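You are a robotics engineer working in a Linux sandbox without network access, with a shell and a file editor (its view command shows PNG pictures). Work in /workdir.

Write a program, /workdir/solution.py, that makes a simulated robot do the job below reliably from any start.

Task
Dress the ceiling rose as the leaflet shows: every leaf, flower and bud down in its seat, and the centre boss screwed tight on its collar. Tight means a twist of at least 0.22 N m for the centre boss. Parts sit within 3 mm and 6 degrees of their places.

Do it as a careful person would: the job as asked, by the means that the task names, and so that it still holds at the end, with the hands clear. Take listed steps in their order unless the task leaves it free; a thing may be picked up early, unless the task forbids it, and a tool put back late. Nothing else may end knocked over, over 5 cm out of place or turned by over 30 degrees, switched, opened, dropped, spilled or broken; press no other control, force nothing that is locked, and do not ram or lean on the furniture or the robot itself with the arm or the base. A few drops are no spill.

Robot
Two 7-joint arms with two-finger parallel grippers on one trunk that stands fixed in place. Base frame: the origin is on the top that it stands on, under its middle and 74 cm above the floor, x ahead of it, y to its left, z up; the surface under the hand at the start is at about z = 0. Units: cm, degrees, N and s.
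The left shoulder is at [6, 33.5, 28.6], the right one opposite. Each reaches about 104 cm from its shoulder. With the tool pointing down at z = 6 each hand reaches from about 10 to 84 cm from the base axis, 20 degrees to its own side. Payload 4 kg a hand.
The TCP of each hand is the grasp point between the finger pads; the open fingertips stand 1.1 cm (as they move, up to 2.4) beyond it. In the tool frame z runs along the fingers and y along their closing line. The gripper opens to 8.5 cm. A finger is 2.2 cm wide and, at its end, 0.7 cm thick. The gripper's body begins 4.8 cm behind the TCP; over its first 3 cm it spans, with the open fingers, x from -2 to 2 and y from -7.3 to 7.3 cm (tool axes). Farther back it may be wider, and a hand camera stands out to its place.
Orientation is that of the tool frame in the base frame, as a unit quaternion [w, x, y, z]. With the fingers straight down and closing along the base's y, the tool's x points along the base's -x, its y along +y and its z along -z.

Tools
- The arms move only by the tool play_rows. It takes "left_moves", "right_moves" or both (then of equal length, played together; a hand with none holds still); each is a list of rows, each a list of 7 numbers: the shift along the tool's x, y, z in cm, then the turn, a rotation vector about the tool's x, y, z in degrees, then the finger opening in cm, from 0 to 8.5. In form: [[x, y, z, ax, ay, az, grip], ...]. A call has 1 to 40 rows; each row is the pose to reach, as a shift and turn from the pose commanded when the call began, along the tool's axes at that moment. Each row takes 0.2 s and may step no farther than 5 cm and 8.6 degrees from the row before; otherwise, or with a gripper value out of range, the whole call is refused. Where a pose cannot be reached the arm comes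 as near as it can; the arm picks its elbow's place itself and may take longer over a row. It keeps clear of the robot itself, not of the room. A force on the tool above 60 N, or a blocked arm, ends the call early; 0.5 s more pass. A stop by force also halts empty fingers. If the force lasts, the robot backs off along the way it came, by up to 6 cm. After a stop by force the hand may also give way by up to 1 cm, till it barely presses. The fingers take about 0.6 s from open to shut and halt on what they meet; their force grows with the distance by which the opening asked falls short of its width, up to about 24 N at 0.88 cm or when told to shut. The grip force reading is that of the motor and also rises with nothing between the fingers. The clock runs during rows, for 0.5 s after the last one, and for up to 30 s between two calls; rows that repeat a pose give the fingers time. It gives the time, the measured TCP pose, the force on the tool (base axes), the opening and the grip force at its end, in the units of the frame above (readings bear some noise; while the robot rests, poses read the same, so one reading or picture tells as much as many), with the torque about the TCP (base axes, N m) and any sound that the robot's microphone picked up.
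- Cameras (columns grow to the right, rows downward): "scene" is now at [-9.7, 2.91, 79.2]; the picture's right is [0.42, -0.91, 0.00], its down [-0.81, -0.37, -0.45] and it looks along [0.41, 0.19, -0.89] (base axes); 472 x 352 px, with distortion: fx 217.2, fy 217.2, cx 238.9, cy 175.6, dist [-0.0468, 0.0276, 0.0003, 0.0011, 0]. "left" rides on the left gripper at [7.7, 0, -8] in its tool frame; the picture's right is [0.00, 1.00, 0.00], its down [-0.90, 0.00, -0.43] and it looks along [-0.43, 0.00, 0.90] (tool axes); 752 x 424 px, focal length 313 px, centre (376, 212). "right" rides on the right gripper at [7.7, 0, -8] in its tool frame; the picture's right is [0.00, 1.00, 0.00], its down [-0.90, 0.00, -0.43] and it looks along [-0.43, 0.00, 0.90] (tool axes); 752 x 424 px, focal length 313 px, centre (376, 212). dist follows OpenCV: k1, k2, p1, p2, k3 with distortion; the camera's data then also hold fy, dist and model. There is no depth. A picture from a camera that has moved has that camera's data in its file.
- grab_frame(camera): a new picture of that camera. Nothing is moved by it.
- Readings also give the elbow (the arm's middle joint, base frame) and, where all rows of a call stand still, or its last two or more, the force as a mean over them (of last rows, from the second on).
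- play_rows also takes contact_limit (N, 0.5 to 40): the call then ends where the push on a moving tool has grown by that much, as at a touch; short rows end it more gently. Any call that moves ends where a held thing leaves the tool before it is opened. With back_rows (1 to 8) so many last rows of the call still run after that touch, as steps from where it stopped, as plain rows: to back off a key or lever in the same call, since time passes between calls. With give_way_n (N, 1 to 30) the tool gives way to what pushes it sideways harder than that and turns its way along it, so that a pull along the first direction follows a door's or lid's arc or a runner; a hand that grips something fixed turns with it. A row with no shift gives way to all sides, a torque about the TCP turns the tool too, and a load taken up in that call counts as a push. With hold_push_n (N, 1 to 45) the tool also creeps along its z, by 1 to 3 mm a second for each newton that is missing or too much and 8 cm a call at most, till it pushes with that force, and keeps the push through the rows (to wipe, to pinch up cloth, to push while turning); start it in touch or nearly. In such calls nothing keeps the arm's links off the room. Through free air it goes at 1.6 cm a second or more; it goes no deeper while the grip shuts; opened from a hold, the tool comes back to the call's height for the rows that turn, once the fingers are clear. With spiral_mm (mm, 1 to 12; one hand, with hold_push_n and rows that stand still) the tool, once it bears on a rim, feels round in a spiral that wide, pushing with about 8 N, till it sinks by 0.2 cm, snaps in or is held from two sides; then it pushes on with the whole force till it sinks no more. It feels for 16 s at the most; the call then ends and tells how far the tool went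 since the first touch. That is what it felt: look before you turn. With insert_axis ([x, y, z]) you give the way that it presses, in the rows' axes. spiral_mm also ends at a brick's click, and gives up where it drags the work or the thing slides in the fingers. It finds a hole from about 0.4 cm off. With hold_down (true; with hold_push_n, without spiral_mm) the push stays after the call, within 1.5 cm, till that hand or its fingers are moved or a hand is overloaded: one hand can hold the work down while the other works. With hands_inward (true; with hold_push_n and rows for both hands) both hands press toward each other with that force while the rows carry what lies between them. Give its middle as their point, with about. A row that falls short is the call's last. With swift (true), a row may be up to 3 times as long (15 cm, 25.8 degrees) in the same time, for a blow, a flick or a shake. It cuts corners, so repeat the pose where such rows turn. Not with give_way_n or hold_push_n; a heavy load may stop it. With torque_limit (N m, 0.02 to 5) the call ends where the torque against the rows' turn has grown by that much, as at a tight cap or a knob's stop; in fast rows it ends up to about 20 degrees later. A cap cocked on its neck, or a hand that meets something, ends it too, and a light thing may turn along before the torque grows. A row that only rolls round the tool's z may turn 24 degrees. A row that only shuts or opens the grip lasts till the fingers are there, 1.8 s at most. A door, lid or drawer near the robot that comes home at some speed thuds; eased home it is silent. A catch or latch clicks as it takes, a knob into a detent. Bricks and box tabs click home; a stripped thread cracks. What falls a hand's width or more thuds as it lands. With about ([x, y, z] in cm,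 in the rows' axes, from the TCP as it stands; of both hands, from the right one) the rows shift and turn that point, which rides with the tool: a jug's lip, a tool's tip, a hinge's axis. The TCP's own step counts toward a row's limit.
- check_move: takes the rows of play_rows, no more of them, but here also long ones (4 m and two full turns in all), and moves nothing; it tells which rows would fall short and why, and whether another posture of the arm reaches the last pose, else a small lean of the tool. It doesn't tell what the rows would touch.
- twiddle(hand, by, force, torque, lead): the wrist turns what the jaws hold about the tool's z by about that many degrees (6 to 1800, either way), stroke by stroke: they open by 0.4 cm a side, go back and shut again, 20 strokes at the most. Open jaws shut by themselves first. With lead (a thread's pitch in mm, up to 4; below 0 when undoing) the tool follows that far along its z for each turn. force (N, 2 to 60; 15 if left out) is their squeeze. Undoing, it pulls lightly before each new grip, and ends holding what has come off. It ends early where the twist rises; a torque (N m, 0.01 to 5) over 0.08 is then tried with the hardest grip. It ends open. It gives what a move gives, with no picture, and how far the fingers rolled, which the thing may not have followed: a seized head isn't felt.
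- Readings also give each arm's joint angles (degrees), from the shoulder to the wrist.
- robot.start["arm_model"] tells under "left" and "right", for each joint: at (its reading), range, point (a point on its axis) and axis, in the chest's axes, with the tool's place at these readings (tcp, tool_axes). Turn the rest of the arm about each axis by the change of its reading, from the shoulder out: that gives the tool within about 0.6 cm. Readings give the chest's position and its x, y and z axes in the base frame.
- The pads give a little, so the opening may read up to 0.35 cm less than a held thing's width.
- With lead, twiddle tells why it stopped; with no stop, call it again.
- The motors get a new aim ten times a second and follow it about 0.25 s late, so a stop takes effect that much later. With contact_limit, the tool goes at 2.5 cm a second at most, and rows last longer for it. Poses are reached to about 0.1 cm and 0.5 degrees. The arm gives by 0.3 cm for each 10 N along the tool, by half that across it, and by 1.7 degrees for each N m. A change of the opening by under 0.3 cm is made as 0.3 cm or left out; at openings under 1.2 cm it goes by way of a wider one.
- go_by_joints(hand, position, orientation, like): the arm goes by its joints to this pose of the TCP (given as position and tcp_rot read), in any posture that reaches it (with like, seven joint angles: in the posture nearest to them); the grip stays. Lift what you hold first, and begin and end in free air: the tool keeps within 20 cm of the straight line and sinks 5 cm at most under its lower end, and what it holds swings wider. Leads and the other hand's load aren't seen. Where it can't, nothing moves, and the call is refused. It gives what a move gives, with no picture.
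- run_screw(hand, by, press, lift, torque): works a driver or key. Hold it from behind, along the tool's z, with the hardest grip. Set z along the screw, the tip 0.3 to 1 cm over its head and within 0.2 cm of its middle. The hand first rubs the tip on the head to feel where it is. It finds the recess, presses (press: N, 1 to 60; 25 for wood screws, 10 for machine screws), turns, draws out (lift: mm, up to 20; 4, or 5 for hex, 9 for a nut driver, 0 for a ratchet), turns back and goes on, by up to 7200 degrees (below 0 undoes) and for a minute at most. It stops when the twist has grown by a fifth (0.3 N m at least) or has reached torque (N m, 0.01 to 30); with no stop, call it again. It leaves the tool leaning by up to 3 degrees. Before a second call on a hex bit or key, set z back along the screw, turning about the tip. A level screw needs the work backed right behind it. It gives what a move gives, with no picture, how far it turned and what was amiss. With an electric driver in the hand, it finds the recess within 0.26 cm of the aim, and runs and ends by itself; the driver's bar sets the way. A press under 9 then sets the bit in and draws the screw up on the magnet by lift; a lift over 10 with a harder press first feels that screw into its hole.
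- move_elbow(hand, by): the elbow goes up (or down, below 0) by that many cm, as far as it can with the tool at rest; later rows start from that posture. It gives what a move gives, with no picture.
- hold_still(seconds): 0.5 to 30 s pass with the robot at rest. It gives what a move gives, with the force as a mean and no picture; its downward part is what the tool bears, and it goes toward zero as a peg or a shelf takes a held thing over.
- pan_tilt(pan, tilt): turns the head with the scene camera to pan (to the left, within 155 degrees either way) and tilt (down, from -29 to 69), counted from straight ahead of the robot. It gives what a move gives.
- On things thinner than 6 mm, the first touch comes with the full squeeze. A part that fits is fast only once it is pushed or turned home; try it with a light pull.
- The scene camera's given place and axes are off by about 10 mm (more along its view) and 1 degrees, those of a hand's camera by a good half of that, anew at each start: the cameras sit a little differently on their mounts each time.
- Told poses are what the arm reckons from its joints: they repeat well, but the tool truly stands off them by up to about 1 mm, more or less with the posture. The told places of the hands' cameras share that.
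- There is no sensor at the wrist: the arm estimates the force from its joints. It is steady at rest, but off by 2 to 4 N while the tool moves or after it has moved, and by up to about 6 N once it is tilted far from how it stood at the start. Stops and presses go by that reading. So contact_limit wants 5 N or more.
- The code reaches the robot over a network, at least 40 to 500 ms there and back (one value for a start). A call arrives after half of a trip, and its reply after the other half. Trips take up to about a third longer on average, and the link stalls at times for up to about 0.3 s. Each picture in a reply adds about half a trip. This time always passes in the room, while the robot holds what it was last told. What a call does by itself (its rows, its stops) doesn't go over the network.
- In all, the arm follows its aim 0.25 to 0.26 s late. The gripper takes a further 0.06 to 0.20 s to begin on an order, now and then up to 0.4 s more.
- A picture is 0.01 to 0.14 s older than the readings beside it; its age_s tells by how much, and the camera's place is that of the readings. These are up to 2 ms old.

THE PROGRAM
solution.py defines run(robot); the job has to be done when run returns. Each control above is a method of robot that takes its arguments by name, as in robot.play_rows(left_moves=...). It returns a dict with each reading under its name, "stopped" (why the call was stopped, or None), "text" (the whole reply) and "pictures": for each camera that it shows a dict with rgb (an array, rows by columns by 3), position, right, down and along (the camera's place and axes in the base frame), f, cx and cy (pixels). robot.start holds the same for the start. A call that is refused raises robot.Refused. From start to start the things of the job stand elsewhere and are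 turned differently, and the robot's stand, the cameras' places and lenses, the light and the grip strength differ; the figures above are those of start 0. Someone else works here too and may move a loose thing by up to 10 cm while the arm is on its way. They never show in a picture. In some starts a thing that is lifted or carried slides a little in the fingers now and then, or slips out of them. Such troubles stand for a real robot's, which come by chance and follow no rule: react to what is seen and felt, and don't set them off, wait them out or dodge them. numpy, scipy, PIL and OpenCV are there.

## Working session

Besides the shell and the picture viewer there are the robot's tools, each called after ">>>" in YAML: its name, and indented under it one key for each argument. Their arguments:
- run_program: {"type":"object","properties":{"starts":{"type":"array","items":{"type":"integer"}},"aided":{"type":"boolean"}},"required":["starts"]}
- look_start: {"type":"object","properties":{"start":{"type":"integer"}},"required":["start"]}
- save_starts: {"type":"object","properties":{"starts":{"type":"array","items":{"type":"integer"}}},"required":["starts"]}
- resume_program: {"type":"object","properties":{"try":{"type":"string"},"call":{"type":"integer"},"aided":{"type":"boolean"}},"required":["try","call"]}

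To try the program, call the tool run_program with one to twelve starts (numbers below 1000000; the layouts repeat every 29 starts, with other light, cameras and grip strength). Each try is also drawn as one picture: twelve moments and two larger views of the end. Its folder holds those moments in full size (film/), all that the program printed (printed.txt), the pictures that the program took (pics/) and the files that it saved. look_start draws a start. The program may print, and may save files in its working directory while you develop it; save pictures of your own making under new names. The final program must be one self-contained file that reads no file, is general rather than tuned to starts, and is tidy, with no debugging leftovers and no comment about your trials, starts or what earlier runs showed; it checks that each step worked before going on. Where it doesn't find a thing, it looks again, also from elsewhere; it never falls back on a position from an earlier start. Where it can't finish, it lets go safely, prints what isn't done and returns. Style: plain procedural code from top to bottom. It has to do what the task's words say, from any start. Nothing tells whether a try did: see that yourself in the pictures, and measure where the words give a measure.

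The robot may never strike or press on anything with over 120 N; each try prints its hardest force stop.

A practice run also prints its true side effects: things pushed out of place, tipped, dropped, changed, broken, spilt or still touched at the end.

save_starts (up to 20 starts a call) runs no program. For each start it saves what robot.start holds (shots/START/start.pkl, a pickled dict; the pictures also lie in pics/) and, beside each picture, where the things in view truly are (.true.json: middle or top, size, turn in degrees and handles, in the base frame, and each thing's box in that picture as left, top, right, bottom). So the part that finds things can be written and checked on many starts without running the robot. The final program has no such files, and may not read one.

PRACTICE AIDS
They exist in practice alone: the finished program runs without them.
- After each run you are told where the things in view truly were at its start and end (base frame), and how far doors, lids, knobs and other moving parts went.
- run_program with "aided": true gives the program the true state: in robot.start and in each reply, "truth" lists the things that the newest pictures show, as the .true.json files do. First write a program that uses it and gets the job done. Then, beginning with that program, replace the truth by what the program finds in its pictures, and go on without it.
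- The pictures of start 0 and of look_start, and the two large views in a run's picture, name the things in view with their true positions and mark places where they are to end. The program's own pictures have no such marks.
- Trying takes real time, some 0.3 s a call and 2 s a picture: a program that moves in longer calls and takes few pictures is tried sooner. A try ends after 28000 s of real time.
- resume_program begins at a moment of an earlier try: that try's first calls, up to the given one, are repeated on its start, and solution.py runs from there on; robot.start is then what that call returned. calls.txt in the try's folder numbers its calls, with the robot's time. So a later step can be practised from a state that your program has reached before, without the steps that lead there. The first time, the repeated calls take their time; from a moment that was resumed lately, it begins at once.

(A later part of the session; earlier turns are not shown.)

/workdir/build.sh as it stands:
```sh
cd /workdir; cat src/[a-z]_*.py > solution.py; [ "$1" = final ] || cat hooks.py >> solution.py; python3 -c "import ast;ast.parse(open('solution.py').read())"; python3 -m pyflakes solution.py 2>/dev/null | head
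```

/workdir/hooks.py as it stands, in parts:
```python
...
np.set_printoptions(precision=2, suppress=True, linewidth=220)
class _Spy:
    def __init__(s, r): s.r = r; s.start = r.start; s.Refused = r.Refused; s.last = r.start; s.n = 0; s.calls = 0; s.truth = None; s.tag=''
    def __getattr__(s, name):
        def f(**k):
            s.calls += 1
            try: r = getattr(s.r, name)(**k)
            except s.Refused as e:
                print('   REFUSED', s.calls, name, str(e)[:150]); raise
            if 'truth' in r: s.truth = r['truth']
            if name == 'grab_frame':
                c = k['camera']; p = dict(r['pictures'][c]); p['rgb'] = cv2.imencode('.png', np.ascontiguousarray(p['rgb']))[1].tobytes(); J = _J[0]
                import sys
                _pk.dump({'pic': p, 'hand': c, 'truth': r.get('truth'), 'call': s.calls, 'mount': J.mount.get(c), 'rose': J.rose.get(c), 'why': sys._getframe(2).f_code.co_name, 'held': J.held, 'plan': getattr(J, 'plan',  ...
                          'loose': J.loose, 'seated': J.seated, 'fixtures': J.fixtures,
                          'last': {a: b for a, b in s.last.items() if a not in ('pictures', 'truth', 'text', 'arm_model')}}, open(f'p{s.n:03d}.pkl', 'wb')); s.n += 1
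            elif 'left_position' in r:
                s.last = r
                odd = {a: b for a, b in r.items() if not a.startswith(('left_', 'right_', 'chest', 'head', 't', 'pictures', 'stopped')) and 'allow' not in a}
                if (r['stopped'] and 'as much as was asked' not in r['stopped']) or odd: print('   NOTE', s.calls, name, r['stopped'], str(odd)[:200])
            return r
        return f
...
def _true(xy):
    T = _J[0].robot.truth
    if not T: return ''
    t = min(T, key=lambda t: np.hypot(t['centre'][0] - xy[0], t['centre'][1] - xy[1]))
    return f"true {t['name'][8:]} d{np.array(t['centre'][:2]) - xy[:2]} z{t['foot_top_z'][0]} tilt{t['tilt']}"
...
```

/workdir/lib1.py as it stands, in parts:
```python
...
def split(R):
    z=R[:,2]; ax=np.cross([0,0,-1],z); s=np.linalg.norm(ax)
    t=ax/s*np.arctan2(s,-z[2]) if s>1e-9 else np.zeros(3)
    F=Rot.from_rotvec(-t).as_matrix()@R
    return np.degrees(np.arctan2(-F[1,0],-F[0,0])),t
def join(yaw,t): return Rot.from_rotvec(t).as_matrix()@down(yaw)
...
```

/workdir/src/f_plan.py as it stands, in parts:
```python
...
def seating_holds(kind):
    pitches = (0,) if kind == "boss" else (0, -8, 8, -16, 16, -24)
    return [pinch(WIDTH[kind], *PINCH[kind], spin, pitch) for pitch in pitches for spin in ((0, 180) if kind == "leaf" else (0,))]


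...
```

View /workdir/v/a.png

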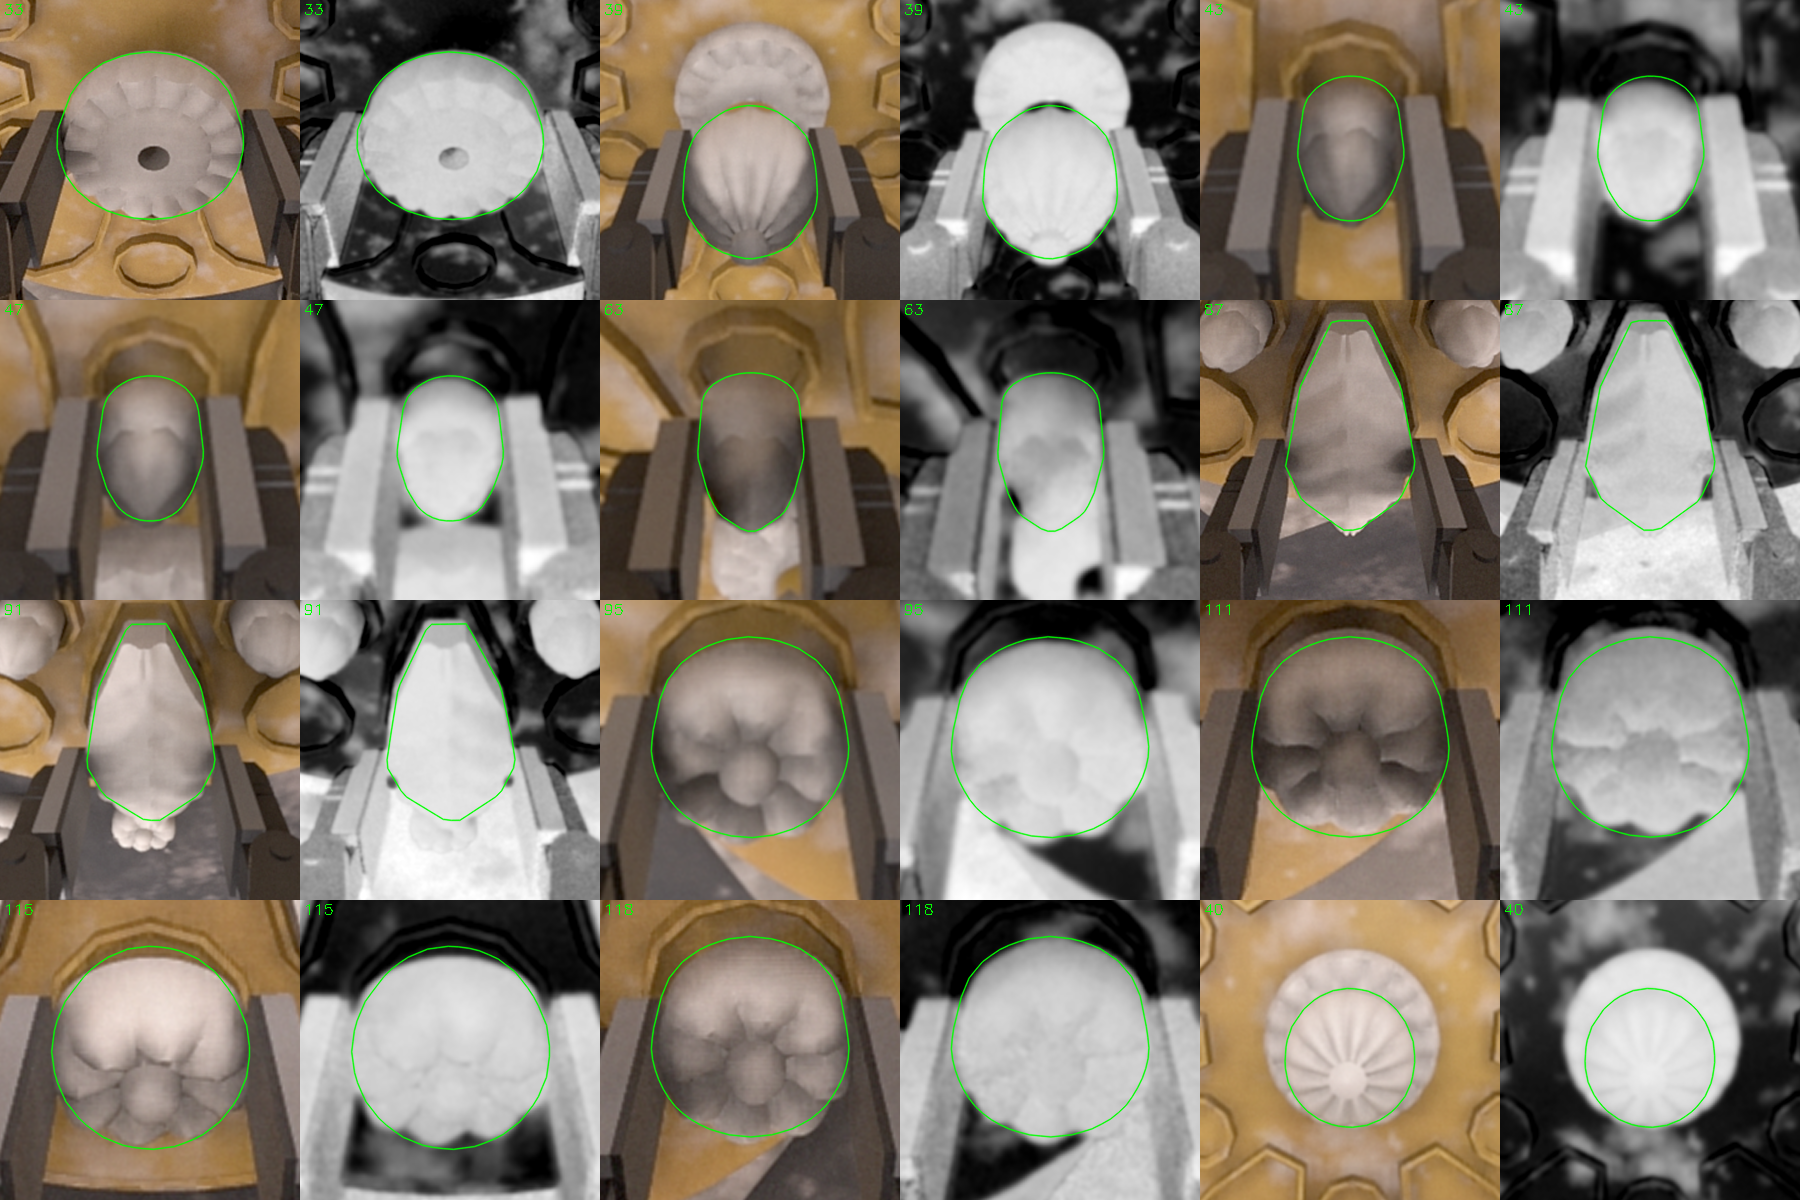

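```bash
cd /workdir; sed -i 's/(0, -8, 8, -16, 16, -24)/(0, -8, 8, -16, 16)/' src/f_plan.py; python3 - <<'E'
s=open('/workdir/hooks.py').read()
s=s.replace("class _Spy:","""_print = print
def print(*a):
    with open('log.txt', 'a') as f: _print(*a, file=f)
    if str(a[0]).startswith(('END', 'Not')): _print(*a)
class _Spy:""")
s=s.replace("""    t = min(T, key""","""    if min(np.hypot(t['centre'][0] - xy[0], t['centre'][1] - xy[1]) for t in T) > 2: return ''
    t = min(T, key""")
open('/workdir/hooks.py','w').write(s)
E
cat > lg.py <<'E'
import sys,glob,re
for f in sorted(g for a in sys.argv[1:] for g in glob.glob('/workdir/runs/'+a+'*/log.txt')):
    print('=====',f.split('/')[-2]); blocks=re.split(r'\n(?=MOVE|END|ROUND|Not|FINAL)',open(f).read()); n=0
    for b in blocks:
        L=[l for l in b.strip().split('\n') if not l.startswith(('   via','left [','right ['))]
        if not L: continue
        sk=[float(l.split()[1]) for l in L if l.startswith('   sink')]
        ok=L[0].startswith('MOVE') and len(sk)==1 and (sk[0]<0.2 or 'boss' in L[0]) and all(l.startswith(('   sink','   sits True','   hand True')) or 'twiddle' in l for l in L[1:]) and not re.search('tilt[1-9]',b)
        if ok and 'twiddle' in b: print('  boss',sk,re.findall(r"rolled': ([\d.]+)",b),[l for l in L if 'sits' in l]); continue
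        if ok: n+=1; continue
        out=[]
        for l in L:
            l=l.strip().replace('; the commanded pose is now the measured one {}','').replace('the twist at the wrist rose to the torque asked for','TQ')
            if l.startswith('sink') and out and out[-1].startswith('sink'): out[-1]+=' '+l.split()[1]
            else: out.append(' '.join(l.split()[:2]) if l.startswith('sink') else l[:150])
        print(' | '.join(out)[:900])
    print('clean moves',n)
E
sh build.sh
```

```text
(no output)
```

>>> run_program:
  starts: [0,12,15,19,20,7]
  aided: true

```text
start 0: the program ran to its end; ended at 1704 s after 1032 calls; force stops 1, the hardest at 71 N; side effects: none; picture: runs/015_start0/film.png
truly, at the start (base frame, cm): plaster leaf middle [15.3, 74.7, 1.0], turned -109.0 degrees; plaster flower middle [10.1, -7.2, 1.0], turned -94.0 degrees; plaster bud middle [11.3, 23.7, 1.3], turned -71.0 degrees; plaster leaf middle [49.8, 60.9, 1.0], turned 27.0 degrees; plaster flower middle [21.5, -11.4, 1.0], turned -136.0 degrees; plaster bud middle [42.6, -0.3, 1.3], turned 156.0 degrees; plaster flower middle [39.0, 7.9, 1.0], turned 13.0 degrees; plaster bud middle [5.6, 6.6, 1.3], turned -16.0 degrees; plaster leaf middle [22.0, 44.5, 1.0], turned 20.0 degrees; plaster flower middle [21.9, 0.1, 1.0], turned 145.0 degrees; plaster bud middle [3.9, -15.3, 1.3], turned -123.0 degrees; plaster leaf middle [0.4, 45.4, 1.0], turned -89.0 degrees; plaster flower middle [10.1, 12.7, 1.0], turned -86.0 degrees; plaster bud middle [25.6, -5.1, 1.3], turned 178.0 degrees; plaster flower middle [36.5, 1.1, 1.0], turned 145.0 degrees; plaster bud middle [19.9, -16.5, 1.3], turned 69.0 degrees
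truly, at the end (base frame, cm): plaster leaf middle [29.0, 16.0, 3.6], turned -90.0 degrees; plaster flower middle [34.6, 34.5, 3.6], turned -77.0 degrees; plaster bud middle [22.7, 25.0, 3.9], turned 156.0 degrees; plaster leaf middle [36.8, 20.5, 3.6], turned -29.0 degrees; plaster flower middle [18.0, 24.9, 3.6], turned -103.0 degrees; plaster bud middle [35.4, 25.0, 3.9], turned -175.0 degrees; plaster leaf middle [36.8, 29.4, 3.6], turned 30.0 degrees; plaster flower middle [23.6, 15.4, 3.6], turned -77.0 degrees; plaster bud middle [25.9, 30.5, 3.9], turned -115.0 degrees; plaster leaf middle [21.3, 29.5, 3.6], turned 149.0 degrees; plaster flower middle [34.5, 15.4, 3.6], turned -157.0 degrees; plaster bud middle [25.7, 19.5, 3.9], turned 129.0 degrees; plaster leaf middle [21.3, 20.5, 3.6], turned -150.0 degrees; plaster flower middle [23.6, 34.6, 3.6], turned 123.0 degrees; plaster bud middle [32.2, 19.4, 3.9], turned 177.0 degrees; plaster leaf middle [29.0, 34.0, 3.6], turned 90.0 degrees
END 1032 117 1704.1 seated 20 cpu 34

start 12: the program ran to its end; ended at 2863 s after 1735 calls; force stops 0; side effects: none; picture: runs/015_start12/film.png
truly, at the start (base frame, cm): plaster leaf middle [31.0, 67.1, 1.0], turned -51.0 degrees; plaster flower middle [-1.9, -11.0, 1.0], turned 31.0 degrees; plaster bud middle [16.6, -0.3, 1.3], turned 78.0 degrees; plaster leaf middle [-3.4, 41.7, 1.0], turned -140.0 degrees; plaster flower middle [9.1, -16.6, 1.0], turned 133.0 degrees; plaster bud middle [33.7, 0.0, 1.3], turned -30.0 degrees; plaster leaf middle [-3.7, 56.2, 1.0], turned -25.0 degrees; plaster flower middle [42.0, -12.5, 1.0], turned -156.0 degrees; plaster bud middle [5.9, 15.5, 1.3], turned -11.0 degrees; plaster leaf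 middle [23.5, 38.3, 1.0], turned 10.0 degrees; plaster flower middle [15.2, -29.9, 1.0], turned 154.0 degrees; plaster bud middle [23.2, 1.5, 1.3], turned -46.0 degrees; plaster leaf middle [34.1, 40.5, 1.0], turned 23.0 degrees; plaster flower middle [28.8, -7.9, 1.0], turned -72.0 degrees; plaster bud middle [44.2, -6.7, 1.3], turned -77.0 degrees; plaster leaf middle [31.7, 54.1, 1.0], turned 26.0 degrees
truly, at the end (base frame, cm): plaster leaf middle [24.0, 10.9, 3.6], turned -90.0 degrees; plaster bud middle [20.8, 14.5, 3.9], turned 174.0 degrees; plaster flower middle [34.9, 20.0, 3.6], turned 4.0 degrees; plaster bud middle [30.3, 20.0, 3.9], turned 15.0 degrees; plaster leaf middle [23.9, 29.6, 3.6], turned 92.0 degrees; plaster flower middle [29.4, 29.5, 3.6], turned -101.0 degrees; plaster leaf middle [16.3, 15.6, 3.8], turned -145.0 degrees; plaster flower middle [18.4, 10.5, 3.6], turned 48.0 degrees; plaster bud middle [27.1, 14.5, 3.9], turned -34.0 degrees; plaster leaf middle [31.8, 24.5, 3.6], turned 30.0 degrees; plaster flower middle [29.4, 10.4, 3.6], turned 13.0 degrees; plaster bud middle [27.2, 25.6, 3.9], turned 117.0 degrees; plaster leaf middle [31.8, 15.5, 3.6], turned -30.0 degrees; plaster flower middle [-0.1, 8.2, 1.0], turned -72.0 degrees; fluted collar middle [24.1, 20.0, 3.3], turned -177.0 degrees; centre boss middle [24.0, 20.0, 6.5], turned -18.0 degrees
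Not finished: a flower could not be brought to its seat
END 1735 174 2862.7 seated 19 cpu 50

start 15: the program ran to its end; ended at 1344 s after 770 calls; force stops 1, the hardest at 60 N; side effects: none; picture: runs/015_start15/film.png
truly, at the start (base frame, cm): plaster leaf middle [15.0, 36.6, 1.0], turned -101.0 degrees; plaster flower middle [26.9, -9.0, 1.0], turned 17.0 degrees; plaster bud middle [35.4, -4.2, 1.3], turned -86.0 degrees; plaster leaf middle [-5.4, 20.9, 1.0], turned 85.0 degrees; plaster flower middle [24.4, -19.8, 1.0], turned 77.0 degrees; plaster bud middle [-1.9, 11.0, 1.3], turned 126.0 degrees; plaster leaf middle [29.3, 42.0, 1.0], turned -131.0 degrees; plaster flower middle [18.8, -15.6, 1.0], turned -174.0 degrees; plaster bud middle [44.2, -16.6, 1.3], turned -147.0 degrees; plaster flower middle [36.5, 1.2, 1.0], turned 110.0 degrees; plaster bud middle [6.9, -7.5, 1.3], turned -71.0 degrees; plaster leaf middle [0.9, 64.8, 1.0], turned 84.0 degrees; plaster flower middle [0.3, -18.9, 1.0], turned -180.0 degrees; plaster leaf middle [-6.7, 39.7, 1.0], turned -32.0 degrees; plaster flower middle [17.1, -3.4, 1.0], turned 89.0 degrees; plaster bud middle [27.7, -4.2, 1.3], turned 19.0 degrees
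truly, at the end (base frame, cm): plaster leaf middle [15.0, 36.6, 1.0], turned -101.0 degrees; plaster flower middle [26.9, -9.0, 1.0], turned 17.0 degrees; plaster bud middle [35.4, -4.2, 1.3], turned -86.0 degrees; plaster leaf middle [-5.4, 20.9, 1.0], turned 85.0 degrees; plaster flower middle [24.4, -19.8, 1.0], turned 77.0 degrees; plaster bud middle [-1.9, 11.0, 1.3], turned 126.0 degrees; plaster leaf middle [29.3, 42.0, 1.0], turned -131.0 degrees; plaster flower middle [18.8, -15.6, 1.0], turned -174.0 degrees; plaster bud middle [44.2, -16.6, 1.3], turned -147.0 degrees; plaster leaf middle [19.5, 47.8, 1.0], turned -93.0 degrees; plaster flower middle [36.5, 1.2, 1.0], turned 110.0 degrees; plaster bud middle [6.9, -7.5, 1.3], turned -71.0 degrees; plaster leaf middle [0.9, 64.8, 1.0], turned 84.0 degrees; plaster flower middle [0.3, -18.9, 1.0], turned -180.0 degrees; plaster bud middle [-9.0, -8.0, 1.3], turned -155.0 degrees; plaster leaf middle [-6.7, 39.7, 1.0], turned -32.0 degrees
Not finished: a boss could not be brought to its seat
END 770 80 1343.8 seated 1 cpu 35

start 19: the program ran to its end; ended at 2299 s after 1439 calls; force stops 0; side effects: none; picture: runs/015_start19/film.png
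truly, at the start (base frame, cm): plaster leaf middle [31.3, 26.1, 1.0], turned 125.0 degrees; plaster flower middle [14.8, -25.4, 1.0], turned 144.0 degrees; plaster bud middle [48.1, -37.9, 1.3], turned -63.0 degrees; plaster leaf middle [25.6, 8.9, 1.0], turned -152.0 degrees; plaster flower middle [51.0, -51.4, 1.0], turned -1.0 degrees; plaster leaf middle [35.9, 6.3, 1.0], turned 24.0 degrees; plaster flower middle [28.4, -67.1, 1.0], turned -15.0 degrees; plaster bud middle [35.7, -40.8, 1.3], turned 141.0 degrees; plaster leaf middle [5.3, -16.5, 1.0], turned -104.0 degrees; plaster flower middle [30.4, -45.2, 1.0], turned -96.0 degrees; plaster bud middle [37.4, -55.3, 1.3], turned -118.0 degrees; plaster leaf middle [37.7, 17.1, 1.0], turned 163.0 degrees; plaster flower middle [54.3, -59.9, 1.0], turned 70.0 degrees; plaster bud middle [35.2, -51.3, 1.3], turned -119.0 degrees; plaster leaf middle [53.8, 17.3, 1.0], turned -111.0 degrees; plaster bud middle [30.4, -37.8, 1.3], turned -172.0 degrees
truly, at the end (base frame, cm): plaster leaf middle [34.0, -11.0, 3.6], turned 90.0 degrees; plaster flower middle [28.4, -29.5, 3.6], turned -67.0 degrees; plaster bud middle [37.2, -25.6, 3.9], turned -47.0 degrees; plaster leaf middle [34.0, -29.0, 3.6], turned -91.0 degrees; plaster flower middle [44.9, -19.9, 3.6], turned 38.0 degrees; plaster bud middle [37.2, -14.5, 3.9], turned 61.0 degrees; plaster leaf middle [41.7, -15.5, 3.6], turned 30.0 degrees; plaster flower middle [28.5, -10.5, 3.6], turned 119.0 degrees; plaster bud middle [30.8, -25.6, 3.9], turned -124.0 degrees; plaster leaf middle [26.3, -24.5, 3.8], turned -156.0 degrees; plaster flower middle [39.5, -29.6, 3.6], turned 63.0 degrees; plaster bud middle [30.8, -14.4, 3.9], turned -111.0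 degrees; plaster leaf middle [41.7, -24.5, 3.6], turned -30.0 degrees; plaster flower middle [39.5, -10.5, 3.6], turned 124.0 degrees; plaster bud middle [40.4, -20.0, 3.9], turned 0.0 degrees; plaster leaf middle [26.2, -15.5, 3.6], turned 150.0 degrees
END 1439 143 2299.2 seated 20 cpu 37

start 20: the program ran to its end; ended at 1607 s after 1035 calls; force stops 0; side effects: none; picture: runs/015_start20/film.png
truly, at the start (base frame, cm): plaster leaf middle [6.2, 20.7, 1.0], turned 76.0 degrees; plaster flower middle [50.5, -44.4, 1.0], turned -153.0 degrees; plaster bud middle [48.0, -12.4, 1.3], turned -16.0 degrees; plaster leaf middle [15.3, 6.3, 1.0], turned -40.0 degrees; plaster bud middle [31.0, -44.8, 1.3], turned -169.0 degrees; plaster leaf middle [42.7, 32.7, 1.0], turned 162.0 degrees; plaster flower middle [26.5, -63.4, 1.0], turned 15.0 degrees; plaster bud middle [40.0, -40.3, 1.3], turned 23.0 degrees; plaster leaf middle [2.2, -13.4, 1.0], turned -70.0 degrees; plaster bud middle [34.5, -36.2, 1.3], turned -69.0 degrees; plaster leaf middle [31.4, 10.0, 1.0], turned -142.0 degrees; plaster flower middle [41.0, -55.6, 1.0], turned 149.0 degrees; plaster bud middle [23.1, -36.9, 1.3], turned 168.0 degrees; plaster leaf middle [22.6, 19.9, 1.0], turned 1.0 degrees; plaster flower middle [41.2, -47.8, 1.0], turned -13.0 degrees; fluted collar middle [43.6, 9.2, 0.7], turned 87.0 degrees
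truly, at the end (base frame, cm): plaster leaf middle [21.3, -19.5, 3.6], turned -150.0 degrees; plaster flower middle [23.5, -5.6, 3.6], turned -107.0 degrees; plaster bud middle [22.5, -15.0, 3.9], turned -18.0 degrees; plaster leaf middle [29.0, -6.1, 3.6], turned 90.0 degrees; plaster flower middle [18.0, -15.1, 3.6], turned 38.0 degrees; plaster bud middle [32.2, -9.5, 3.9], turned -12.0 degrees; plaster leaf middle [21.2, -10.5, 3.6], turned 150.0 degrees; plaster flower middle [34.5, -24.6, 3.6], turned 138.0 degrees; plaster bud middle [35.4, -15.1, 3.9], turned 56.0 degrees; plaster leaf middle [29.0, -24.0, 3.6], turned -90.0 degrees; plaster flower middle [23.5, -24.6, 3.6], turned 56.0 degrees; plaster bud middle [32.2, -20.6, 3.9], turned -128.0 degrees; plaster leaf middle [36.8, -19.6, 3.6], turned -30.0 degrees; plaster flower middle [34.5, -5.6, 3.6], turned -103.0 degrees; plaster bud middle [25.8, -9.5, 3.9], turned 150.0 degrees; plaster leaf middle [36.8, -10.6, 3.6], turned 29.0 degrees
END 1035 120 1607.4 seated 20 cpu 40

start 7: the program ran to its end; ended at 1340 s after 927 calls; force stops 0; side effects: none; picture: runs/015_start7/film.png
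truly, at the start (base frame, cm): plaster leaf middle [5.2, 15.0, 1.0], turned -130.0 degrees; plaster flower middle [31.2, -33.2, 1.0], turned 25.0 degrees; plaster bud middle [24.1, -38.0, 1.3], turned -42.0 degrees; plaster leaf middle [23.9, 12.0, 1.0], turned -131.0 degrees; plaster flower middle [39.0, -39.5, 1.0], turned -165.0 degrees; plaster bud middle [53.5, -23.4, 1.3], turned -166.0 degrees; plaster leaf middle [26.2, 34.9, 1.0], turned -38.0 degrees; plaster flower middle [40.5, -52.9, 1.0], turned -141.0 degrees; plaster bud middle [36.0, -45.6, 1.3], turned 4.0 degrees; plaster leaf middle [38.4, 35.5, 1.0], turned -166.0 degrees; plaster flower middle [17.6, -30.3, 1.0], turned -4.0 degrees; plaster bud middle [51.0, -41.7, 1.3], turned 116.0 degrees; plaster leaf middle [49.8, 16.1, 1.0], turned -60.0 degrees; plaster bud middle [37.7, -29.6, 1.3], turned 116.0 degrees; plaster leaf middle [40.1, 14.0, 1.0], turned 95.0 degrees; plaster flower middle [51.5, -33.8, 1.0], turned -88.0 degrees
truly, at the end (base frame, cm): plaster leaf middle [26.1, -14.5, 3.6], turned -150.0 degrees; plaster flower middle [39.4, -0.5, 3.6], turned 127.0 degrees; plaster bud middle [37.2, -15.6, 3.9], turned -83.0 degrees; plaster leaf middle [26.2, -5.6, 3.6], turned 151.0 degrees; plaster flower middle [45.0, -10.1, 3.6], turned -46.0 degrees; plaster bud middle [30.7, -4.5, 3.9], turned -166.0 degrees; plaster leaf middle [41.8, -5.4, 3.6], turned 30.0 degrees; plaster flower middle [28.5, -0.4, 3.6], turned -22.0 degrees; plaster bud middle [27.5, -10.0, 3.9], turned 149.0 degrees; plaster leaf middle [34.0, -1.1, 3.6], turned 90.0 degrees; plaster flower middle [23.0, -9.9, 3.6], turned 10.0 degrees; plaster bud middle [40.4, -10.1, 3.9], turned -131.0 degrees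; plaster leaf middle [33.9, -19.1, 3.6], turned -90.0 degrees; plaster flower middle [28.5, -19.5, 3.6], turned -56.0 degrees; plaster bud middle [37.2, -4.4, 3.9], turned -143.0 degrees; plaster leaf middle [41.8, -14.6, 3.6], turned -29.0 degrees
END 927 120 1339.6 seated 20 cpu 34
```

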